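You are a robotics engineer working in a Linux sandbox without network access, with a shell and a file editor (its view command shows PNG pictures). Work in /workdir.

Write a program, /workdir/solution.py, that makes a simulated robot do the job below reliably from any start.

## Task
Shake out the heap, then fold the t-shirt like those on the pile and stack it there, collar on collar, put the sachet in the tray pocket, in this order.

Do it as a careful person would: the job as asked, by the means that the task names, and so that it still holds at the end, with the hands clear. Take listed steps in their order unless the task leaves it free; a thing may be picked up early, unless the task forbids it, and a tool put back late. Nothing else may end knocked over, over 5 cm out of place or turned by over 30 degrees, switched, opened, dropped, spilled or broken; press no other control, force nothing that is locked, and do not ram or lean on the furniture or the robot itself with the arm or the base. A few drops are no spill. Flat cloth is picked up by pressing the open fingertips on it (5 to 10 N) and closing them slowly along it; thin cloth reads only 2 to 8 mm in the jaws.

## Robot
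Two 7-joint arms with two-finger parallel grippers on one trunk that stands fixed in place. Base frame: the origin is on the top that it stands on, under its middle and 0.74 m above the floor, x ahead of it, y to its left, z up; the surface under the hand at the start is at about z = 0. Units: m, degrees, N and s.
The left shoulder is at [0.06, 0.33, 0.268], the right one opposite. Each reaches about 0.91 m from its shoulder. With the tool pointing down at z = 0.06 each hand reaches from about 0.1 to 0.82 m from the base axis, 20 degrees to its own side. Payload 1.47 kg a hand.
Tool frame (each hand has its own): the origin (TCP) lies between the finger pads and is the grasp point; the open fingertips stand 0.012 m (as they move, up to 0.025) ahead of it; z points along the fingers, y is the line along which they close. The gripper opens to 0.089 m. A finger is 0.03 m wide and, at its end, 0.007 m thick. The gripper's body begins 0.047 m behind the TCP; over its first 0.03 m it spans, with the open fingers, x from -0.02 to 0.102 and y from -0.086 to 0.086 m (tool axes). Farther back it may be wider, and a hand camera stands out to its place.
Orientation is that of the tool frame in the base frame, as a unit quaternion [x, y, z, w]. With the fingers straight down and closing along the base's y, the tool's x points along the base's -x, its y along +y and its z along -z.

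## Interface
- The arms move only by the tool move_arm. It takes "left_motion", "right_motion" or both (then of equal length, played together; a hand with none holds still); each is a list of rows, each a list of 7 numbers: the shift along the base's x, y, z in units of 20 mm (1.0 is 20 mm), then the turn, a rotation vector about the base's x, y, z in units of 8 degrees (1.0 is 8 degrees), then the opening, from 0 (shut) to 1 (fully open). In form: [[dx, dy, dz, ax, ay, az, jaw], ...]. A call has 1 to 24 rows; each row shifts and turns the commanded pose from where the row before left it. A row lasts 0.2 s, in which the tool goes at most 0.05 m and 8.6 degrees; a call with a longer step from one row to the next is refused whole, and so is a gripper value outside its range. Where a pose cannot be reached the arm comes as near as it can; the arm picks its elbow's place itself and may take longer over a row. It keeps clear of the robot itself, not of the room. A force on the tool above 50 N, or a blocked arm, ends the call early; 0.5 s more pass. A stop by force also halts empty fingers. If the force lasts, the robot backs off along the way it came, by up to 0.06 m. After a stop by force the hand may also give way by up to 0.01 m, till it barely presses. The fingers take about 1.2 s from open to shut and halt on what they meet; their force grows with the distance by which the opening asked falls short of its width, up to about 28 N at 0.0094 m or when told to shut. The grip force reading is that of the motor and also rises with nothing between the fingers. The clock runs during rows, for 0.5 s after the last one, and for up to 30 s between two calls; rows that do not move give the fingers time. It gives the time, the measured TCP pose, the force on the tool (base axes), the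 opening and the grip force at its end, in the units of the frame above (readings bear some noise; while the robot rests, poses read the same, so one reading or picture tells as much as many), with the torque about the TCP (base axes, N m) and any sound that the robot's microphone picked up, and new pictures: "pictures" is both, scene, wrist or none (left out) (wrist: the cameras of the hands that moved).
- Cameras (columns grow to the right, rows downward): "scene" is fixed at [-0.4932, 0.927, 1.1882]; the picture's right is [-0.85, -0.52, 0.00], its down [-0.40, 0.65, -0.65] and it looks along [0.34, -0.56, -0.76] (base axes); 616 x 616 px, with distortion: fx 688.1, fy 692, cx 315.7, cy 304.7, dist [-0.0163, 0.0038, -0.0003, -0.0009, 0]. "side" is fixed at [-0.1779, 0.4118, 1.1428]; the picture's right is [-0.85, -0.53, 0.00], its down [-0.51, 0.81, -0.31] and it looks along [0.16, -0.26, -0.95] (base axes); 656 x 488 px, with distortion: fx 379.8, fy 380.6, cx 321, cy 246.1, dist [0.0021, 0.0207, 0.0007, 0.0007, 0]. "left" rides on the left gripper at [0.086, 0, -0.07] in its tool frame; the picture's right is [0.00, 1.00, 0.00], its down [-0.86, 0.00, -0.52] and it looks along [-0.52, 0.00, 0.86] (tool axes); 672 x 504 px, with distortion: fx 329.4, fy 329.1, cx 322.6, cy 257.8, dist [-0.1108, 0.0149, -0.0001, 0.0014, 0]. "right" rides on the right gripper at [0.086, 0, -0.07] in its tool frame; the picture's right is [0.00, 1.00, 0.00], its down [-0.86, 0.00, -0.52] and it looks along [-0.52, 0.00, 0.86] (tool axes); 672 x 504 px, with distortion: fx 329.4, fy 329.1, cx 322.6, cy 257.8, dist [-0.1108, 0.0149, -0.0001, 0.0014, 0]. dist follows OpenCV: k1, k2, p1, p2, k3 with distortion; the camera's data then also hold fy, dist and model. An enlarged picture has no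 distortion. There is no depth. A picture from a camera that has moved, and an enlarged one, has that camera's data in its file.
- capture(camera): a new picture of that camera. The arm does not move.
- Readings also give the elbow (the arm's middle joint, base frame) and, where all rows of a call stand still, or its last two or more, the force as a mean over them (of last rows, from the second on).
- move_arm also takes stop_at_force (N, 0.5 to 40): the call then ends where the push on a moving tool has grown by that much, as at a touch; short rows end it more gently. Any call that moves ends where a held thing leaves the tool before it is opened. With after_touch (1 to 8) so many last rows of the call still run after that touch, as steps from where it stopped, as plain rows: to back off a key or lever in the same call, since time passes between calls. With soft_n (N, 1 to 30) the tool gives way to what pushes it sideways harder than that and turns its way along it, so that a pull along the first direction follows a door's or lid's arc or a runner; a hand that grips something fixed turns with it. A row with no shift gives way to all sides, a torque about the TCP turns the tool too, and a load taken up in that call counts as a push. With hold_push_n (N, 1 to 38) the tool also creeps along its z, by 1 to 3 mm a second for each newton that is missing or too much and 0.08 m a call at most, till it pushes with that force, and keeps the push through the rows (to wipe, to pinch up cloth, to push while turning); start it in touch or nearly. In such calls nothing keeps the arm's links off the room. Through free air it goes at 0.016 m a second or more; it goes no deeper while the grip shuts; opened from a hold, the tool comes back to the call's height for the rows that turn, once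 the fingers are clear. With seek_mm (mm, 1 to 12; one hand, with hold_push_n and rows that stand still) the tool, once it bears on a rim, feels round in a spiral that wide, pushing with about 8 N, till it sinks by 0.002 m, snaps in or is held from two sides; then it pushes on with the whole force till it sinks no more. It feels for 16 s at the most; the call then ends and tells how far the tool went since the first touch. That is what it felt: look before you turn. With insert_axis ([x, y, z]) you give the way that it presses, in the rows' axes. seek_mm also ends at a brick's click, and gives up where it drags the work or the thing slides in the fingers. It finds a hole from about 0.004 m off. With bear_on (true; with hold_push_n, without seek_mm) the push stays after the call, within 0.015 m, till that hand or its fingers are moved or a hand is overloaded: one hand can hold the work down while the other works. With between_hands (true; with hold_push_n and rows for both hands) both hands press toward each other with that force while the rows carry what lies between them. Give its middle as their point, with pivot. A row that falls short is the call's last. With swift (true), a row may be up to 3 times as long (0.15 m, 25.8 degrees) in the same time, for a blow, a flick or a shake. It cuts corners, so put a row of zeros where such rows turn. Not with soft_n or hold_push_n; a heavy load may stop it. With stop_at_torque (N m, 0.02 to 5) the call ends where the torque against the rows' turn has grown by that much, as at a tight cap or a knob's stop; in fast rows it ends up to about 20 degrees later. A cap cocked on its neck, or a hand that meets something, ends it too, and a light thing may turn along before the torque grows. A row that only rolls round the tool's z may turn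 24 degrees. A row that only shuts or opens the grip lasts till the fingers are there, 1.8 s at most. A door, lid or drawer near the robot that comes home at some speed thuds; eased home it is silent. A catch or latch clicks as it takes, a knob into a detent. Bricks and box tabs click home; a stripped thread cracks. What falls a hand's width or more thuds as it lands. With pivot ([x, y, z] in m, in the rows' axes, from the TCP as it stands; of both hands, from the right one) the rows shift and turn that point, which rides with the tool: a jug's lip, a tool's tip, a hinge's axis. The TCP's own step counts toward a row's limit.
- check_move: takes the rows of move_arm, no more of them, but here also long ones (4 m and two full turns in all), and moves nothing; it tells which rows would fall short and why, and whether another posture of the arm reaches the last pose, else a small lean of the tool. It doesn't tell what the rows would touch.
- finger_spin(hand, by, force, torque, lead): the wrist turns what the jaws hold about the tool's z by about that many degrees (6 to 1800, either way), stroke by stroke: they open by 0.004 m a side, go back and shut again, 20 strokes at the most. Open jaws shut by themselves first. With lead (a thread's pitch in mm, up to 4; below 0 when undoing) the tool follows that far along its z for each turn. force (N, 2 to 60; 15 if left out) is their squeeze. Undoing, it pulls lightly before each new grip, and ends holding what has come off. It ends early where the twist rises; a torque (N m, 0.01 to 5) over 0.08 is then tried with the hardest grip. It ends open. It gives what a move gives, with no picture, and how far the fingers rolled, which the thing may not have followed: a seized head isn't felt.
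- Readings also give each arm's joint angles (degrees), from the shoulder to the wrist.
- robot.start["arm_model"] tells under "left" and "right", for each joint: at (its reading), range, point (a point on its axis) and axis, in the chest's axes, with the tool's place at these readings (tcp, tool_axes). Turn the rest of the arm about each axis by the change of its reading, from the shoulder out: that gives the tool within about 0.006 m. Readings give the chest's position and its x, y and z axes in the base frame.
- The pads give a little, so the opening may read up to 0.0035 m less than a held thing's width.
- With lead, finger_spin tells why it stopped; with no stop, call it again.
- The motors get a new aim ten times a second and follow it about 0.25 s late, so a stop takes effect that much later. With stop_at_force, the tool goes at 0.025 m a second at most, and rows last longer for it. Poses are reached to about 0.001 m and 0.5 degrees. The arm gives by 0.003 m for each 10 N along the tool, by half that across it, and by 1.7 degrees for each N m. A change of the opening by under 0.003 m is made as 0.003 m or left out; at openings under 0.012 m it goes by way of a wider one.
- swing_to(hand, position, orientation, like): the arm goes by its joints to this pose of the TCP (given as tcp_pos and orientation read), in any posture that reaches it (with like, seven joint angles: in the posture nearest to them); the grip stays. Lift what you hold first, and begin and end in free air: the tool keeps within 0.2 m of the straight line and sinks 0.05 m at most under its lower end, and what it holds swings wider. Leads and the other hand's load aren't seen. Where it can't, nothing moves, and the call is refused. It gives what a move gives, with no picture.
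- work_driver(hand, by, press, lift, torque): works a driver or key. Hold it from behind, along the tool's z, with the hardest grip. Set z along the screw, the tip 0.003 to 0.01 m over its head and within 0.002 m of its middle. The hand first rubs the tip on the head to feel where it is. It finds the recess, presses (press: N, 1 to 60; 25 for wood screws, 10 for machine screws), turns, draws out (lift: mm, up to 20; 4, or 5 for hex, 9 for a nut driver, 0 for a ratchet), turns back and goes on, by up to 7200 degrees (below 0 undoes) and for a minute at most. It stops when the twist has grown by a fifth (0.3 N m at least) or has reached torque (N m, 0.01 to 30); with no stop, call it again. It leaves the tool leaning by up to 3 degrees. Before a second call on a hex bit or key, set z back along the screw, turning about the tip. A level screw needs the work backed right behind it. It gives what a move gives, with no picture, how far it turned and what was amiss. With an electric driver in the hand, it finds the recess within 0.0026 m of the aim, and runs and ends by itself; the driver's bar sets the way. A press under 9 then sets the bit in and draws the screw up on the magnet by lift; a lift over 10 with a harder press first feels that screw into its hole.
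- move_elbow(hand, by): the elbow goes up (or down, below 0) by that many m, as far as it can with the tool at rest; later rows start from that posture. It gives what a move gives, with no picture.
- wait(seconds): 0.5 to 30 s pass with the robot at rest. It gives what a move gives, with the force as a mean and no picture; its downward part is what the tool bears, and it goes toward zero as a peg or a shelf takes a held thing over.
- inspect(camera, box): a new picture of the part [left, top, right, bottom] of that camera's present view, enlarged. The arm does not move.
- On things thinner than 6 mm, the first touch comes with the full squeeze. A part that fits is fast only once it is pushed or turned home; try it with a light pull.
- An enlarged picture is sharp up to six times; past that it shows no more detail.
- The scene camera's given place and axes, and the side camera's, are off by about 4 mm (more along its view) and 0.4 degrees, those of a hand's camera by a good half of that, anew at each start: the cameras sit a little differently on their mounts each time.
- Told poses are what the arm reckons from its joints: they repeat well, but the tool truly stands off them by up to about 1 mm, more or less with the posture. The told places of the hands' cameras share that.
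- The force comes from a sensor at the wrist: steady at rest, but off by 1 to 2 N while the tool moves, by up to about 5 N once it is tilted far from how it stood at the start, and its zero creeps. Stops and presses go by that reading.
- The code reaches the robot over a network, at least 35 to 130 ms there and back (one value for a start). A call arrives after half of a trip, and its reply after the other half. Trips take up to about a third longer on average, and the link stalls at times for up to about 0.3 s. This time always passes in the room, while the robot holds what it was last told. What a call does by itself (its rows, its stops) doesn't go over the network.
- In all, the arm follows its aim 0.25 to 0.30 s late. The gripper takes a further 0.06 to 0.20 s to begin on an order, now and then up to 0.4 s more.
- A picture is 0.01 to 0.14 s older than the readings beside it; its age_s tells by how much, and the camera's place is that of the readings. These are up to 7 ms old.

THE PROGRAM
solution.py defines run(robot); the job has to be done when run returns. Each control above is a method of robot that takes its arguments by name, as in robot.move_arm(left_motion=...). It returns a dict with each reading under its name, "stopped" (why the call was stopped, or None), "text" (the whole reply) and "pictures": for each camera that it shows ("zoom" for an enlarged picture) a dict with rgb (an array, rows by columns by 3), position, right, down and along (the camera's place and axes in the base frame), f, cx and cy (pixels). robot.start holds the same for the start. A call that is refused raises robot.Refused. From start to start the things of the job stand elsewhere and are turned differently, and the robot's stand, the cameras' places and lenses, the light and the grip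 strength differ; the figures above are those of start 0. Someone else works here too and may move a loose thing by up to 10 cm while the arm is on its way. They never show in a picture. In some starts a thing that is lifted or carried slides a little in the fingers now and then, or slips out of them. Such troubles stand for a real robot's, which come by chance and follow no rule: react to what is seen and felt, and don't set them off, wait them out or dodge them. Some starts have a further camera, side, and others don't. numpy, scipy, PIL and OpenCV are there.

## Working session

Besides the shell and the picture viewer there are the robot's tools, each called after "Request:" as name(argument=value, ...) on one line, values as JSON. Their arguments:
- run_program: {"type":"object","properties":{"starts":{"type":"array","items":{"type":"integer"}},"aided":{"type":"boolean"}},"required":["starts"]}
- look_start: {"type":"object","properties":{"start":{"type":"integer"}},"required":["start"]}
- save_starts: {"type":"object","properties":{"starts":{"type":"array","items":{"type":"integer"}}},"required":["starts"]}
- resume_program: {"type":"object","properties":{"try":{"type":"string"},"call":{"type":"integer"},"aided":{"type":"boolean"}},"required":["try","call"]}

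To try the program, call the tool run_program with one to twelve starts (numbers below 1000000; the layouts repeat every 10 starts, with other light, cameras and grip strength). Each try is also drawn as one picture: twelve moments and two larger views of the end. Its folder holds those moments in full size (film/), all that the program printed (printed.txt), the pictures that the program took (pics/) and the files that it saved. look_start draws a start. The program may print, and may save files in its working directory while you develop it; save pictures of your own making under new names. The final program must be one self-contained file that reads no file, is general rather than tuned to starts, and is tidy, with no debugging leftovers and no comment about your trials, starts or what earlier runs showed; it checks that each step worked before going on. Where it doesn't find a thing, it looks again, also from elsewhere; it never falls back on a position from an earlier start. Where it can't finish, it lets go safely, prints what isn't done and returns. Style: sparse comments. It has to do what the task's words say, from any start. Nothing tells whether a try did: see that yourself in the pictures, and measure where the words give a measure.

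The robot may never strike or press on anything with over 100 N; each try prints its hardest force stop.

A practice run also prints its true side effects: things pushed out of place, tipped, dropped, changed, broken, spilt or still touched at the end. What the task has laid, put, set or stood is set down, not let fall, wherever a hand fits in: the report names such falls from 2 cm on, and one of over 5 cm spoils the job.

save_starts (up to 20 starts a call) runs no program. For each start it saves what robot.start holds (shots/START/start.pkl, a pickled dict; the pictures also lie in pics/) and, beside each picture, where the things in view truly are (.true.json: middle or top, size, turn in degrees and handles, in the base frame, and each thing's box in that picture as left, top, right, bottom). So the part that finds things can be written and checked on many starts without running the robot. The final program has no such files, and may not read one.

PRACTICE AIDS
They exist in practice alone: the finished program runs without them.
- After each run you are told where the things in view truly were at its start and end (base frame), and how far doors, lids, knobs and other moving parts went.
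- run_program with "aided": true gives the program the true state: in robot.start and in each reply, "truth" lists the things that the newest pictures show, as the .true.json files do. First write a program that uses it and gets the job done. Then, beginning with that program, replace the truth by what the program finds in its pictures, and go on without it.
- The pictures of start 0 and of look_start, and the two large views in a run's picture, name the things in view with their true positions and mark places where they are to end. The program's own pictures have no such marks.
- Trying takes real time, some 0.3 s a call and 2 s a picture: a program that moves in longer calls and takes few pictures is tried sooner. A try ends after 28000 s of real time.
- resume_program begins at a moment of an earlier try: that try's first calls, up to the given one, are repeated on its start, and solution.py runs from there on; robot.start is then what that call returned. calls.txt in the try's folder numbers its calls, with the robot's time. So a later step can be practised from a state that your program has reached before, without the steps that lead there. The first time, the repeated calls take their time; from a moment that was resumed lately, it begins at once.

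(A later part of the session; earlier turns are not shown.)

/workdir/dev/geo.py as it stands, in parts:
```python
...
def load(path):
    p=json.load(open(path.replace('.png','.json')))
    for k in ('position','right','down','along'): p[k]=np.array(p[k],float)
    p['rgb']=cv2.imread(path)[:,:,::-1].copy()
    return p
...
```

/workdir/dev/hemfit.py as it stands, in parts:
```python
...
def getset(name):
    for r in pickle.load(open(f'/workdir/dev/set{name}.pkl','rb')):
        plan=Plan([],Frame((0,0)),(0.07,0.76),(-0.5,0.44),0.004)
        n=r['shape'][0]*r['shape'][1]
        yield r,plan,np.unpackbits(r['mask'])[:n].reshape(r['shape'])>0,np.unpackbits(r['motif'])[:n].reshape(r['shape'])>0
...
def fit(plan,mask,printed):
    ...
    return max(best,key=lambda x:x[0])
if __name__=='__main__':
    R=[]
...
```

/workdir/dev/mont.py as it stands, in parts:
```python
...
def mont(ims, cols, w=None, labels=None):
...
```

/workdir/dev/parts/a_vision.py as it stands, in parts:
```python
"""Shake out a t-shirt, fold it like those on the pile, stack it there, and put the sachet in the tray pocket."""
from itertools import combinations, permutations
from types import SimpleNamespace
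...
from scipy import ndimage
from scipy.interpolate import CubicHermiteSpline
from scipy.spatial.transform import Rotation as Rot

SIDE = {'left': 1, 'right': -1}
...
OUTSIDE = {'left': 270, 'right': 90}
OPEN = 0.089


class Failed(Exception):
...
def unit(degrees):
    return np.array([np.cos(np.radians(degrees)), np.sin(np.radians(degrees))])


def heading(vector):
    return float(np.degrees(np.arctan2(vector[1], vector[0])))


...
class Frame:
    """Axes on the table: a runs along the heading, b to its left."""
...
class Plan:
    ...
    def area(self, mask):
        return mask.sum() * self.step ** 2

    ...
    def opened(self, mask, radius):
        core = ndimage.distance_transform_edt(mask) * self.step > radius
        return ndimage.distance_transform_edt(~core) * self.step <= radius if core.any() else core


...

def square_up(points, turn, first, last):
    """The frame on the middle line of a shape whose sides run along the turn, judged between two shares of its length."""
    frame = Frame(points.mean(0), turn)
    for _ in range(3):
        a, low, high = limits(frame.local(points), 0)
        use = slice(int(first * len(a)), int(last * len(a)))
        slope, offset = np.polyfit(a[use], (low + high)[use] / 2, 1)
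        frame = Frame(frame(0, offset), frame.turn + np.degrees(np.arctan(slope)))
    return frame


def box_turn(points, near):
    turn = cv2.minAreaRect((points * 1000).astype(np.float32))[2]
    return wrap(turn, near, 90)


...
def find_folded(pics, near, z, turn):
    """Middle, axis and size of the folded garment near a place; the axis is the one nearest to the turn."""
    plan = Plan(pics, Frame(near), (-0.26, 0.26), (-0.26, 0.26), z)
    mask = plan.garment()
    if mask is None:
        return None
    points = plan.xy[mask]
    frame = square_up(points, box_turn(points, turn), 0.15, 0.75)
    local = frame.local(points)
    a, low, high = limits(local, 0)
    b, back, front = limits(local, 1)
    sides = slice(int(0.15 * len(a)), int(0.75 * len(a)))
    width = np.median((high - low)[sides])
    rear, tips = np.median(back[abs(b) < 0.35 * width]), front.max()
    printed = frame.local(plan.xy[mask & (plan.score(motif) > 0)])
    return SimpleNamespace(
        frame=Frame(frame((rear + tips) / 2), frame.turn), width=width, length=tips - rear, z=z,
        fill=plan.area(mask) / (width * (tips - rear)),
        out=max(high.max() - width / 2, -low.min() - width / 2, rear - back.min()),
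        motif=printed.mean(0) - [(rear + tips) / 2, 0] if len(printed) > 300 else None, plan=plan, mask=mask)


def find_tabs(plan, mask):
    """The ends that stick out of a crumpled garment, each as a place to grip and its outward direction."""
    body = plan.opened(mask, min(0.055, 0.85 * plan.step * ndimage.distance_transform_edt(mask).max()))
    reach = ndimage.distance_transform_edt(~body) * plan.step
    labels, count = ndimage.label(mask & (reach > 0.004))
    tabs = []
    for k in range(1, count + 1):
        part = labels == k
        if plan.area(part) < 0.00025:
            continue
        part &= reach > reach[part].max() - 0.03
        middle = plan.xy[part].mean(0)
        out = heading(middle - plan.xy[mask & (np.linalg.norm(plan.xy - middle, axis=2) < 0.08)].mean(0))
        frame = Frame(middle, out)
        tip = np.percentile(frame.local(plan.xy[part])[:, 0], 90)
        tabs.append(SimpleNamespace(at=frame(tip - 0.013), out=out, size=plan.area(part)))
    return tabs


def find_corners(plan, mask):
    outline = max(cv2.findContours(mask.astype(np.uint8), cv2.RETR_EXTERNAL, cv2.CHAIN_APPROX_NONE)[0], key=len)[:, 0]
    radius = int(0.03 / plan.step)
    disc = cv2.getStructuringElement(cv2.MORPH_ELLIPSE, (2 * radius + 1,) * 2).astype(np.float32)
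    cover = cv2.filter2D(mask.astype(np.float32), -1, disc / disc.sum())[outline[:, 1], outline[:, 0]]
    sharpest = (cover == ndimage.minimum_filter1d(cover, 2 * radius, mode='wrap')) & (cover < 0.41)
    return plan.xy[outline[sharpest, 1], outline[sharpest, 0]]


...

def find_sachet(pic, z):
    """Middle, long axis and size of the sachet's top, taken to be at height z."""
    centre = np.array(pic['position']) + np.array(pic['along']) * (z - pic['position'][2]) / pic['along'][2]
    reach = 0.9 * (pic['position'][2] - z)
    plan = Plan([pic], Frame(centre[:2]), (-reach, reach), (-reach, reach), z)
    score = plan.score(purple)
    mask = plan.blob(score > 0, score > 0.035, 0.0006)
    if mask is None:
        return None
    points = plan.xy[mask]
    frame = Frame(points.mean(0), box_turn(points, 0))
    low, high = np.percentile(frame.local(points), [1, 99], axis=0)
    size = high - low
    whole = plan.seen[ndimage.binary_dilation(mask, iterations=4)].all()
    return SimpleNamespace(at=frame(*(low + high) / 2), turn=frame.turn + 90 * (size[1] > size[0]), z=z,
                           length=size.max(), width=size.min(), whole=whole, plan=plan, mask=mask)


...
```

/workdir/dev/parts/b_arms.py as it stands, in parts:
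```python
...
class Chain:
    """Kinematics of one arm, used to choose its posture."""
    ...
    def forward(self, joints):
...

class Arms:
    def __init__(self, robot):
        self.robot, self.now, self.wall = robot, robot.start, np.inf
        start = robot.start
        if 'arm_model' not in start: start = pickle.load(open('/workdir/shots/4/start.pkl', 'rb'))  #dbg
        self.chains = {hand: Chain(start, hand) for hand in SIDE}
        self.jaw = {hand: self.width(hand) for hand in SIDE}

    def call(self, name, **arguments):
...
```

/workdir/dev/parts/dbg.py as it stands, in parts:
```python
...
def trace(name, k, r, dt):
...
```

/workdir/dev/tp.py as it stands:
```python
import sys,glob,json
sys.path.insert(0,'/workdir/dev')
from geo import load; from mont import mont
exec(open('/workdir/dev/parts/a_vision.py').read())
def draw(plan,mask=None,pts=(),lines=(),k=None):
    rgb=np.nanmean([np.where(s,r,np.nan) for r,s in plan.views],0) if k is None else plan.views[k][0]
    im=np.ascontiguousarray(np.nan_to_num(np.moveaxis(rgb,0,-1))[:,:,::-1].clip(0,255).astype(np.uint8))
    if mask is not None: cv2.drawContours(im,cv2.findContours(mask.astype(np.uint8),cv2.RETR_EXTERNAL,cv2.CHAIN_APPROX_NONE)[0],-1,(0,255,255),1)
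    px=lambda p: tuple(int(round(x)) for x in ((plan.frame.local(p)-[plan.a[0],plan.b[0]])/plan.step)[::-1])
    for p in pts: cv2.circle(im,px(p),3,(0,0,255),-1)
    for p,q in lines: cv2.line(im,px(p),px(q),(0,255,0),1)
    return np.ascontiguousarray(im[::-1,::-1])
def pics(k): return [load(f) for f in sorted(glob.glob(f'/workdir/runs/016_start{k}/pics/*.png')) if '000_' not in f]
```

View /workdir/view/a.jpg

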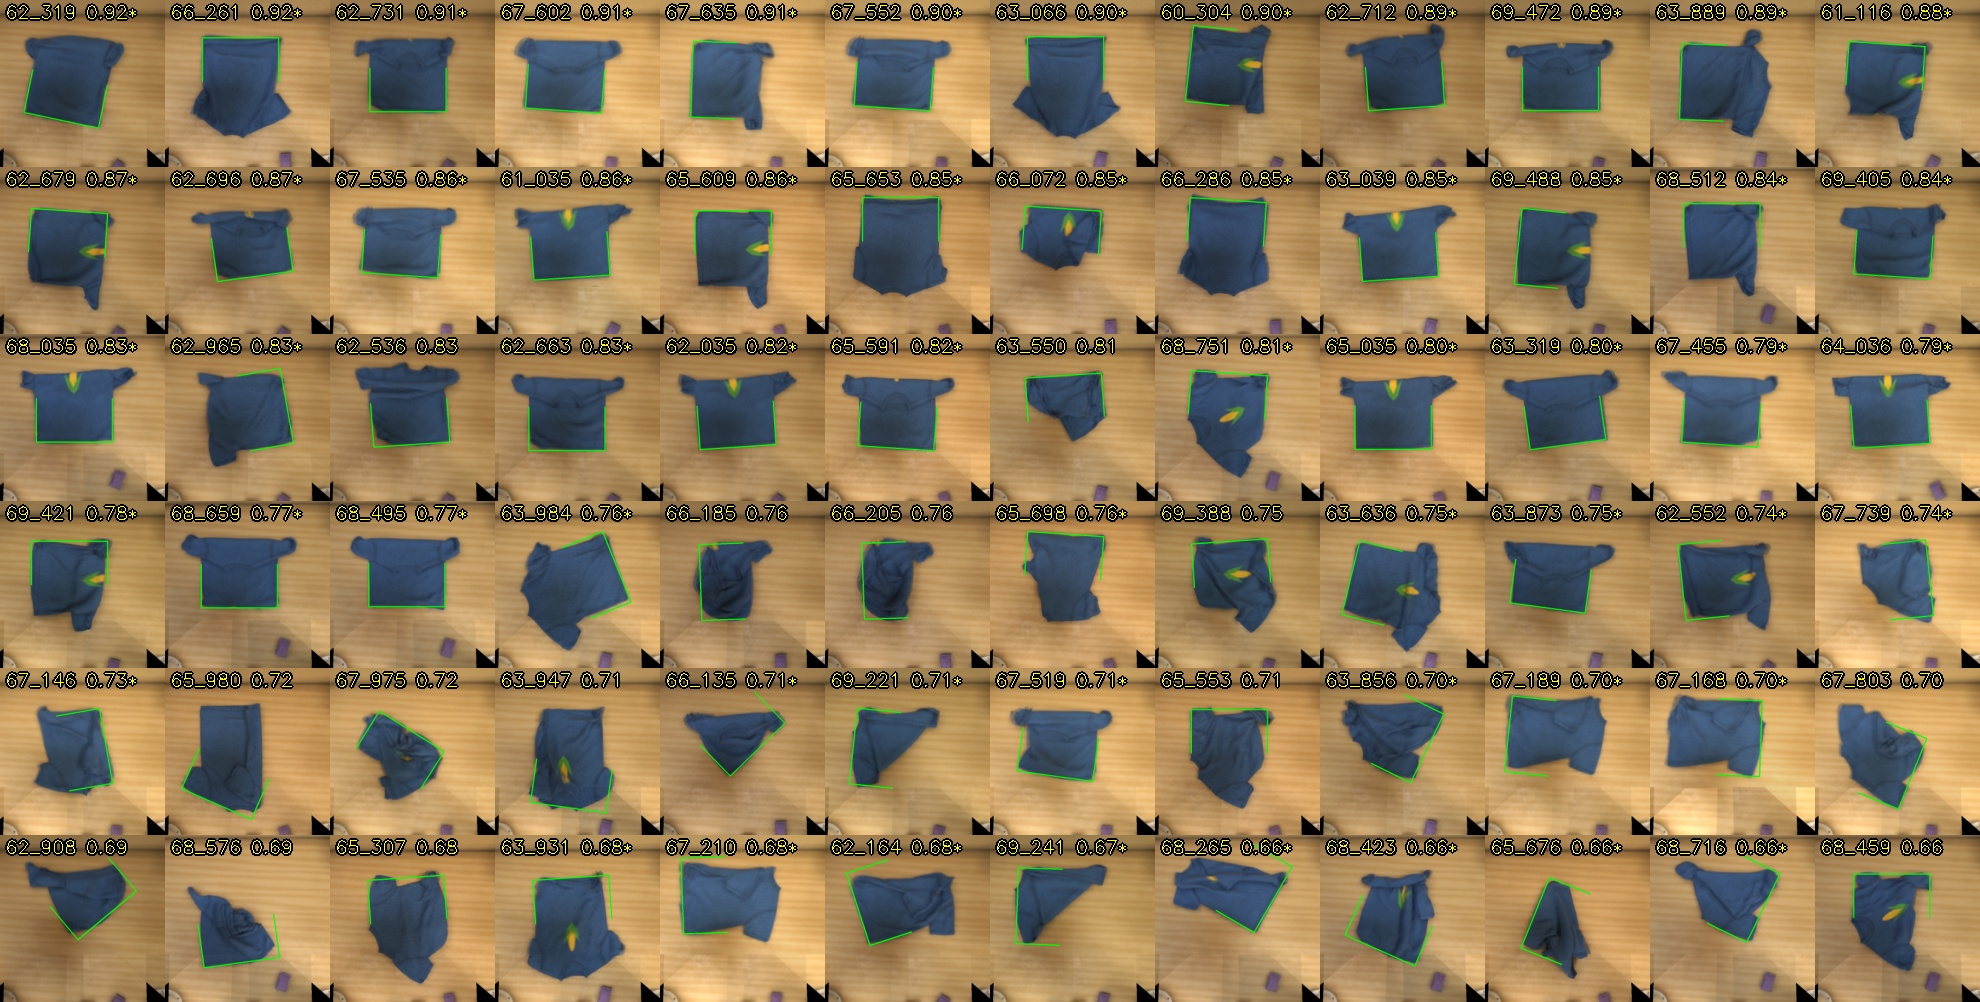

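```bash
cd /workdir && cat > dev/clr.py <<'E'
import sys,pickle,re,glob
sys.path.insert(0,'/workdir/dev')
from tp import *
exec(open('/workdir/dev/parts/b_arms.py').read().split('class Arms')[0])
np.set_printoptions(precision=3,suppress=True,linewidth=200)
st=pickle.load(open('/workdir/shots/4/start.pkl','rb'))
C={h:Chain(st,h) for h in SIDE}
def balls(c,q):
    tcp,turn,points,_=c.forward(np.array(q,float))
    spine=np.vstack([points[[0,2,3,5,6]],tcp-0.09*turn[:,2]])
    arm=np.linspace(spine[:-1],spine[1:],8).reshape(-1,3)
    hand=tcp+np.array([[0.08,0,-0.08],[0,0.06,-0.07],[0,-0.06,-0.07],[0,0.035,-0.01],[0,-0.035,-0.01]])@turn.T
    return np.vstack([arm,hand]),np.r_[[0.05]*len(arm),[0.03]*5]
def gap(ql,qr):
    (p,r),(q,s)=balls(C['left'],ql),balls(C['right'],qr)
    return (np.linalg.norm(p[:,None]-q,axis=2)-r[:,None]-s).min()
if __name__=='__main__':
    print(C['left'].forward(np.zeros(7))[2],C['left'].forward(np.zeros(7))[0],C['left'].range.T)
    R=[]
    for d in sorted(glob.glob('/workdir/runs/020*')):
        Q={};L=open(d+'/trace.txt').read().split('\n@')
        for l in L:
            new={m[1]:np.array(eval(m[2]),float) for m in re.finditer(r'\n     ([lr]) .* q=(\[.*\])',l)}
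            if new and len(Q)==2:
                g=min(gap(*[Q[h]+t*(new.get(h,Q[h])-Q[h]) for h in 'lr']) for t in (np.linspace(0,1,12) if 'swing' in l else [1]))
                Q.update(new); R.append((g,gap(Q['l'],Q['r']),d[-2:]+' '+re.sub(r' w=.*','',l.replace('\n    ',''))[:150]))
            Q.update(new)
    R.sort()
    print(len(R),np.histogram([r[0] for r in R],[-1,-.04,-.02,0,.01,.02,.03,.04,.06,.1,1])[0])
    for r in R[:22]+[r for r in R if 'limit' in r[2] or 'blocked' in r[2]]: print(f'{r[0]:.3f} {r[1]:.3f}',r[2][:130])
E
time python dev/clr.py; grep -h -o "STOP=.*" runs/020*/trace.txt | grep -v "as was asked" | sed 's/row [0-9]*//' | cut -c1-120 | sort | uniq -c; grep -h "FAILED" runs/020*/log.txt | cut -d' ' -f2- | cut -c1-100| sort | uniq -c
```

```text
[[ 0.06   0.33   0.268]
 [ 0.06   0.33   0.268]
 [ 0.06   0.33   0.561]
 [ 0.112  0.33   0.561]
 [ 0.035  0.33   0.903]
 [ 0.035  0.33   0.903]
 [-0.041  0.33   1.   ]] [-0.041  0.33   1.15 ] [[-175. -116. -175.   -3. -175.  -95. -175.]
 [ 175.  118.  175.  181.  175.  178.  175.]]
5290 [   0    6   32   46   79   75  134  166 1215 3537]
-0.025 -0.025 67 749 move_arm t=1717.9 real=28.0 l [0.2588, 0.109, 0.4969]
-0.025 -0.025 67 750 move_arm t=1719.1 real=14.0 l [0.2589, 0.1091, 0.4974]
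-0.025 -0.025 67 751 move_arm t=1720.9 real=10.8 l [0.2589, 0.1091, 0.4972]
-0.025 0.253 67 752 swing_to t=1723.2 real=15.1 l [0.3298, 0.3498, 0.2701]
-0.022 0.025 66 91 swing_to t=224.1 real=3.0 r [0.231, 0.0052, 0.1496]
-0.020 0.025 68 439 swing_to t=878.0 real=1.8 l [0.3033, 0.1597, 0.4164]
-0.019 0.054 69 481 swing_to t=1156.1 real=5.5 l [0.3029, 0.1595, 0.4158]
-0.015 0.026 65 651 swing_to t=1528.6 real=3.6 l [0.5401, 0.2399, 0.1507]
-0.015 -0.015 62 190 move_arm t=457.9 real=41.8 l [0.2588, 0.1115, 0.497]
-0.015 -0.015 62 191 move_arm t=459.1 real=16.2 r [0.259, -0.0522, 0.4966]
-0.015 -0.015 62 192 move_arm t=461.1 real=20.4 r [0.259, -0.0522, 0.4965]
-0.015 0.250 62 193 swing_to t=463.0 real=14.8 r [0.3303, -0.2503, 0.2694]
-0.015 -0.008 60 258 swing_to t=550.0 real=3.4 r [0.3703, 0.1971, 0.1501]
-0.013 0.073 62 259 swing_to t=600.7 real=3.6 r [0.4387, 0.0138, 0.1497]
-0.011 -0.011 69 86 move_arm t=203.3 real=40.3 l [0.2588, 0.1124, 0.4972]
-0.011 -0.002 63 576 swing_to t=1370.0 real=4.1 r [0.3296, 0.2251, 0.1501]
-0.009 -0.009 63 20 move_arm t=50.5 real=121.3 l [0.2578, 0.1166, 0.495]
-0.007 0.063 62 667 swing_to t=1568.1 real=1.5 r [0.3194, -0.1218, 0.1502]
-0.007 -0.007 62 218 swing_to t=509.7 real=3.1 r [0.5404, 0.0423, 0.15]
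-0.007 0.160 62 219 swing_to t=512.1 real=3.0 l [0.2314, 0.0719, 0.1503]
-0.007 -0.007 60 266 move_arm t=569.0 real=1.1 l [0.5232, 0.1591, 0.1444]
-0.007 -0.007 67 106 move_arm t=242.9 real=7.9 l [0.2607, 0.1168, 0.5008]
0.026 0.027 68 608 swing_to t=1279.4 real=2.0 STOP=stopped (left hand): the force on the tool passed its limit at 50 N (the readings are from 
0.038 0.045 65 455 swing_to t=1067.8 real=1.7 STOP=stopped (left hand): the force on the tool passed its limit at 50 N (the readings are from 
0.059 0.059 63 181 swing_to t=425.5 real=2.0 STOP=stopped (left hand): the arm was blocked (arm near the other arm); the commanded pose is now
      1 STOP=stopped (left hand): the arm was blocked (arm near the other arm); the commanded pose is now the measured one
      2 STOP=stopped (left hand): the force on the tool passed its limit at 50 N (the readings are from after the stop); th
      6 FAILED a hand fell short of its place
     18 FAILED it found no way there; nothing moved
     19 FAILED the cloth was not picked up
      1 FAILED the controller broke the call off; the robot may have moved
     33 FAILED the left hand holds nothing
     21 FAILED the right hand holds nothing
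     29 FAILED the t-shirt could not be spread flat
     85 FAILED the t-shirt is out of reach
real	0m9.159s
user	0m9.075s
sys	0m0.086s
```

```bash
cd /workdir && cp -r dev/parts dev/parts_v2 && python - <<'E'
import json
for k in range(10):
    T=json.load(open(f'/workdir/dev/truth{k}.json'))
    if isinstance(T,dict): T=T.get('things',list(T.values()))
    print(k,[(t['name'][:8],[round(x,3) for x in t.get('centre',t.get('top',[0,0]))[:2]],t.get('turn_deg',t.get('turn'))) for t in T if isinstance(t,dict) and ('fold' in t['name'] or 'sachet'==t['name'])])
E
```

```text
0 [('sachet', [0.075, -0.155], None), ('folded t', [0.168, 0.544], None), ('folded t', [0.177, 0.547], None)]
1 [('sachet', [0.081, -0.141], None), ('folded t', [0.152, 0.546], None), ('folded t', [0.161, 0.553], None)]
2 [('sachet', [0.063, -0.142], None), ('folded t', [0.174, 0.565], None), ('folded t', [0.181, 0.565], None)]
3 [('sachet', [0.097, -0.112], None), ('folded t', [0.152, 0.57], None), ('folded t', [0.161, 0.579], None)]
4 [('sachet', [0.11, -0.163], None), ('folded t', [0.152, 0.577], None), ('folded t', [0.162, 0.581], None)]
5 [('sachet', [0.072, -0.156], None), ('folded t', [0.183, 0.566], None), ('folded t', [0.191, 0.573], None)]
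6 [('sachet', [0.092, -0.159], None), ('folded t', [0.185, 0.568], None), ('folded t', [0.193, 0.568], None)]
7 [('sachet', [0.076, -0.141], None), ('folded t', [0.161, 0.569], None), ('folded t', [0.168, 0.569], None)]
8 [('sachet', [0.163, -0.142], None), ('folded t', [0.191, 0.541], None), ('folded t', [0.199, 0.541], None)]
9 [('sachet', [0.069, -0.125], None), ('folded t', [0.154, 0.569], None), ('folded t', [0.163, 0.577], None)]
```

```bash
cd /workdir && grep -h "d01 pile" runs/020*/log.txt runs/019*/log.txt | cut -c1-150; python - <<'E'
p='dev/parts/a_vision.py'; s=open(p).read()
a=s.index('def find_corners'); b=s.index('def find_sachet')
s=s[:a]+'''def hem_weights(turn, size, step, half):
    """What cloth counts for, cell by cell round the middle of a hem: well along its rim, badly outside a t-shirt's shape."""
    cells = np.arange(-half, half + 1) * step
    a, b = np.moveaxis(Frame((0, 0), turn).local(np.dstack(np.meshgrid(cells, cells, indexing='ij'))), -1, 0) / size
    depth = np.minimum(-a, BODY - abs(b))
    within = (a < 0.03) & (abs(b) - 0.03 < np.interp(-a, [1.33, 1.34, 1.83, 2.47], [BODY, 1.08, SLEEVE, 0.28], right=-1))
    rim = (depth > 0) & (depth < 0.22) & (a > -1)
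    weights = within + 0.9 * rim * (size / step) ** 2 / rim.sum()
    weights[(depth < -0.02) & (depth > -0.17) & (a > -1)] = -1.5
    return (weights * (step / size) ** 2 / 0.9).astype(np.float32)


def find_hem(plan, mask, size):
    """The hem of a shirt that folds to this width: its frame (a points out of the cloth), corners and side up."""
    step, half = 5 * plan.step, 92
    coarse = np.pad(ndimage.uniform_filter(mask.astype(np.float32), 5)[2::5, 2::5], half)
    points, printed = plan.xy[mask], plan.xy[mask & (plan.score(motif) > 0)]
    face_up, fits = len(printed) * plan.step ** 2 > 0.0003, []
    for turn in range(-180, 180, 4):
        scores = cv2.matchTemplate(coarse, hem_weights(turn, size, step, half), cv2.TM_CCORR)
        frame = Frame(plan.xy[2::5, 2::5][np.unravel_index(scores.argmax(), scores.shape)], turn)
        # The far edge is the one that was held, and a shirt held by its hem hangs at full length.
        if abs(turn) < 35 and frame.local(points[::20])[:, 0].min() > -2.05 * size:
            continue
        if not face_up or abs(frame.local(printed.mean(0))[1]) < 0.4 * size:
            fits.append((scores.max() - plan.area(mask) / size ** 2 / 0.9, frame))
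    score, frame = max(fits, key=lambda fit: fit[0], default=(0, None))
    if score < 0.68 or plan.area(mask) < 2.2 * size ** 2:
        return None
    local = frame.local(points)
    local = local[local[:, 0] > -0.4 * size]
    corners = {sign: local[(local @ [1, sign]).argmax()] for sign in (1, -1)}
    return SimpleNamespace(frame=frame, corners=corners, face_up=face_up, score=score)


'''+s[b:]
s=s.replace("OPEN = 0.089\n","OPEN = 0.089\nBODY, SLEEVE = 0.87, 1.36  # half the width of a spread t-shirt, in widths of a folded one\n")
s=s.replace("from itertools import combinations, permutations","from itertools import permutations").replace("from scipy.interpolate import CubicHermiteSpline\n","")
s=s.replace('''def square_up(points, turn, first, last):
    """The frame on the middle line of a shape whose sides run along the turn, judged between two shares of its length."""''','''def square_up(points, turn, *parts):
    """The frame on the middle line of a shape whose sides run along the turn, judged over the given shares of its length."""''')
s=s.replace("        use = slice(int(first * len(a)), int(last * len(a)))\n","        use = np.concatenate([np.arange(int(first * len(a)), int(last * len(a))) for first, last in parts])\n")
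s=s.replace("box_turn(points, turn), 0.15, 0.75)","box_turn(points, turn), (0.15, 0.75))")
old=s[s.index('def find_tabs'):s.index('def hem_weights')]
new='''def find_tabs(plan, mask):
    """The ends of a crumpled garment, each as a place to grip and its outward direction; blunt ones have no size."""
    body = plan.opened(mask, min(0.055, 0.85 * plan.step * ndimage.distance_transform_edt(mask).max()))
    reach = ndimage.distance_transform_edt(~body) * plan.step
    labels, count = ndimage.label(mask & (reach > 0.004))

    def tab(part, size):
        middle = plan.xy[part].mean(0)
        out = heading(middle - plan.xy[mask & (np.linalg.norm(plan.xy - middle, axis=2) < 0.08)].mean(0))
        frame = Frame(middle, out)
        return SimpleNamespace(at=frame(np.percentile(frame.local(plan.xy[part])[:, 0], 90) - 0.013), out=out, size=size)

    parts = [labels == k for k in range(1, count + 1)]
    tabs = [tab(part & (reach > reach[part].max() - 0.03), plan.area(part & (reach > reach[part].max() - 0.03)))
            for part in parts if plan.area(part) > 0.00025]
    for direction in (90, -90, 180):
        along = plan.xy @ unit(direction)
        blunt = tab(mask & (along > along[mask].max() - 0.008), 0)
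        if all(np.linalg.norm(blunt.at - other.at) > 0.07 for other in tabs):
            tabs.append(blunt)
    return tabs


'''
s=s.replace(old,new)
open(p,'w').write(s)
E
cat > dev/hemfit2.py <<'E'
import sys,pickle,time
sys.path.insert(0,'/workdir/dev')
from hemfit import *
from tp import *
R=[]
for r,plan,mask,pr in getset('020'):
    if r['area']<0.07: continue
    plan.score=lambda c,pr=pr: pr-0.5
    h=find_hem(plan,mask,0.18)
    im=cv2.imdecode(r['jpg'],1)
    px=lambda p:(int(mask.shape[1]-1-(p[1]+0.5)*1000),int(mask.shape[0]-1-(p[0]-0.07)*1000))
    if h:
        f=h.frame
        cv2.polylines(im,[np.array([px(f(a,b)) for a,b in [(-.18,.157),(0,.157),(0,-.157),(-.18,-.157)]])],False,(0,255,0),4)
        for c in h.corners.values(): cv2.circle(im,px(f(*c)),12,(0,0,255),-1)
    R.append((h.score if h else r['area'],cv2.resize(im[:,100:780],None,fx=.4,fy=.4,interpolation=cv2.INTER_AREA),f"{r['name']} {h.score if h else 0:.2f}"))
R.sort(key=lambda x:-x[0]); print(len(R),sum(r[0]>0.6 for r in R))
R=[r for r in R if r[0]<0.9]
cv2.imwrite('/workdir/view/a.jpg',mont([r[1] for r in R[:84]],12,165,[r[2] for r in R]))
E
time python dev/hemfit2.py
```

```text
@8 d01 pile {frame: F([0.165 0.547] 3.2), width: 0.179, length: 0.225, z: 0.036, fill: 0.949, out: 0.002, motif: [-0.07   0.003]}
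@8 d01 pile {frame: F([0.155 0.548] 7.8), width: 0.179, length: 0.227, z: 0.034, fill: 0.946, out: 0.003, motif: [-0.071  0.003]}
@8 d01 pile {frame: F([0.173 0.568] -0.3), width: 0.177, length: 0.224, z: 0.038, fill: 0.949, out: 0.002, motif: [-0.07   0.003]}
@8 d01 pile {frame: F([0.151 0.568] 11.4), width: 0.179, length: 0.226, z: 0.038, fill: 0.945, out: 0.003, motif: [-0.071  0.003]}
@8 d01 pile {frame: F([0.151 0.581] 4.8), width: 0.179, length: 0.226, z: 0.036, fill: 0.948, out: 0.003, motif: [-0.071  0.002]}
@8 d01 pile {frame: F([0.18  0.568] 17.4), width: 0.181, length: 0.225, z: 0.036, fill: 0.946, out: 0.002, motif: [-0.069  0.002]}
@8 d01 pile {frame: F([0.18  0.568] -0.0), width: 0.181, length: 0.226, z: 0.036, fill: 0.948, out: 0.002, motif: [-0.07   0.003]}
@8 d01 pile {frame: F([0.158 0.568] 1.1), width: 0.178, length: 0.226, z: 0.036, fill: 0.947, out: 0.003, motif: [-0.071  0.003]}
@8 d01 pile {frame: F([0.189 0.542] -0.4), width: 0.180, length: 0.224, z: 0.038, fill: 0.957, out: 0.010, motif: [-0.069  0.003]}
@8 d01 pile {frame: F([0.155 0.57 ] 10.5), width: 0.179, length: 0.227, z: 0.040, fill: 0.949, out: 0.003, motif: [-0.071  0.003]}
@8 d01 pile {frame: F([0.165 0.547] 3.7), width: 0.181, length: 0.228, z: 0.036, fill: 0.948, out: 0.002, motif: [-0.071  0.003]}
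@8 d01 pile {frame: F([0.153 0.548] 7.3), width: 0.180, length: 0.227, z: 0.038, fill: 0.944, out: 0.002, motif: [-0.071  0.003]}
@8 d01 pile {frame: F([0.172 0.567] -0.5), width: 0.178, length: 0.225, z: 0.038, fill: 0.951, out: 0.003, motif: [-0.069  0.003]}
@8 d01 pile {frame: F([0.149 0.57 ] 11.5), width: 0.179, length: 0.226, z: 0.038, fill: 0.945, out: 0.002, motif: [-0.071  0.003]}
@8 d01 pile {frame: F([0.153 0.577] 4.7), width: 0.179, length: 0.226, z: 0.036, fill: 0.949, out: 0.002, motif: [-0.072  0.003]}
@8 d01 pile {frame: F([0.182 0.567] 17.8), width: 0.179, length: 0.224, z: 0.036, fill: 0.949, out: 0.004, motif: [-0.069  0.002]}
@8 d01 pile {frame: F([0.182 0.572] 0.1), width: 0.179, length: 0.225, z: 0.038, fill: 0.955, out: 0.009, motif: [-0.069  0.002]}
@8 d01 pile {frame: F([0.158 0.57 ] 0.1), width: 0.179, length: 0.225, z: 0.038, fill: 0.947, out: 0.002, motif: [-0.071  0.003]}
@8 d01 pile {frame: F([0.189 0.54 ] -0.0), width: 0.177, length: 0.222, z: 0.038, fill: 0.947, out: 0.002, motif: [-0.069  0.003]}
@8 d01 pile {frame: F([0.15  0.571] 10.7), width: 0.182, length: 0.230, z: 0.036, fill: 0.946, out: 0.003, motif: [-0.073  0.003]}
141 74
real	1m7.361s
user	1m6.164s
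sys	0m0.981s
```

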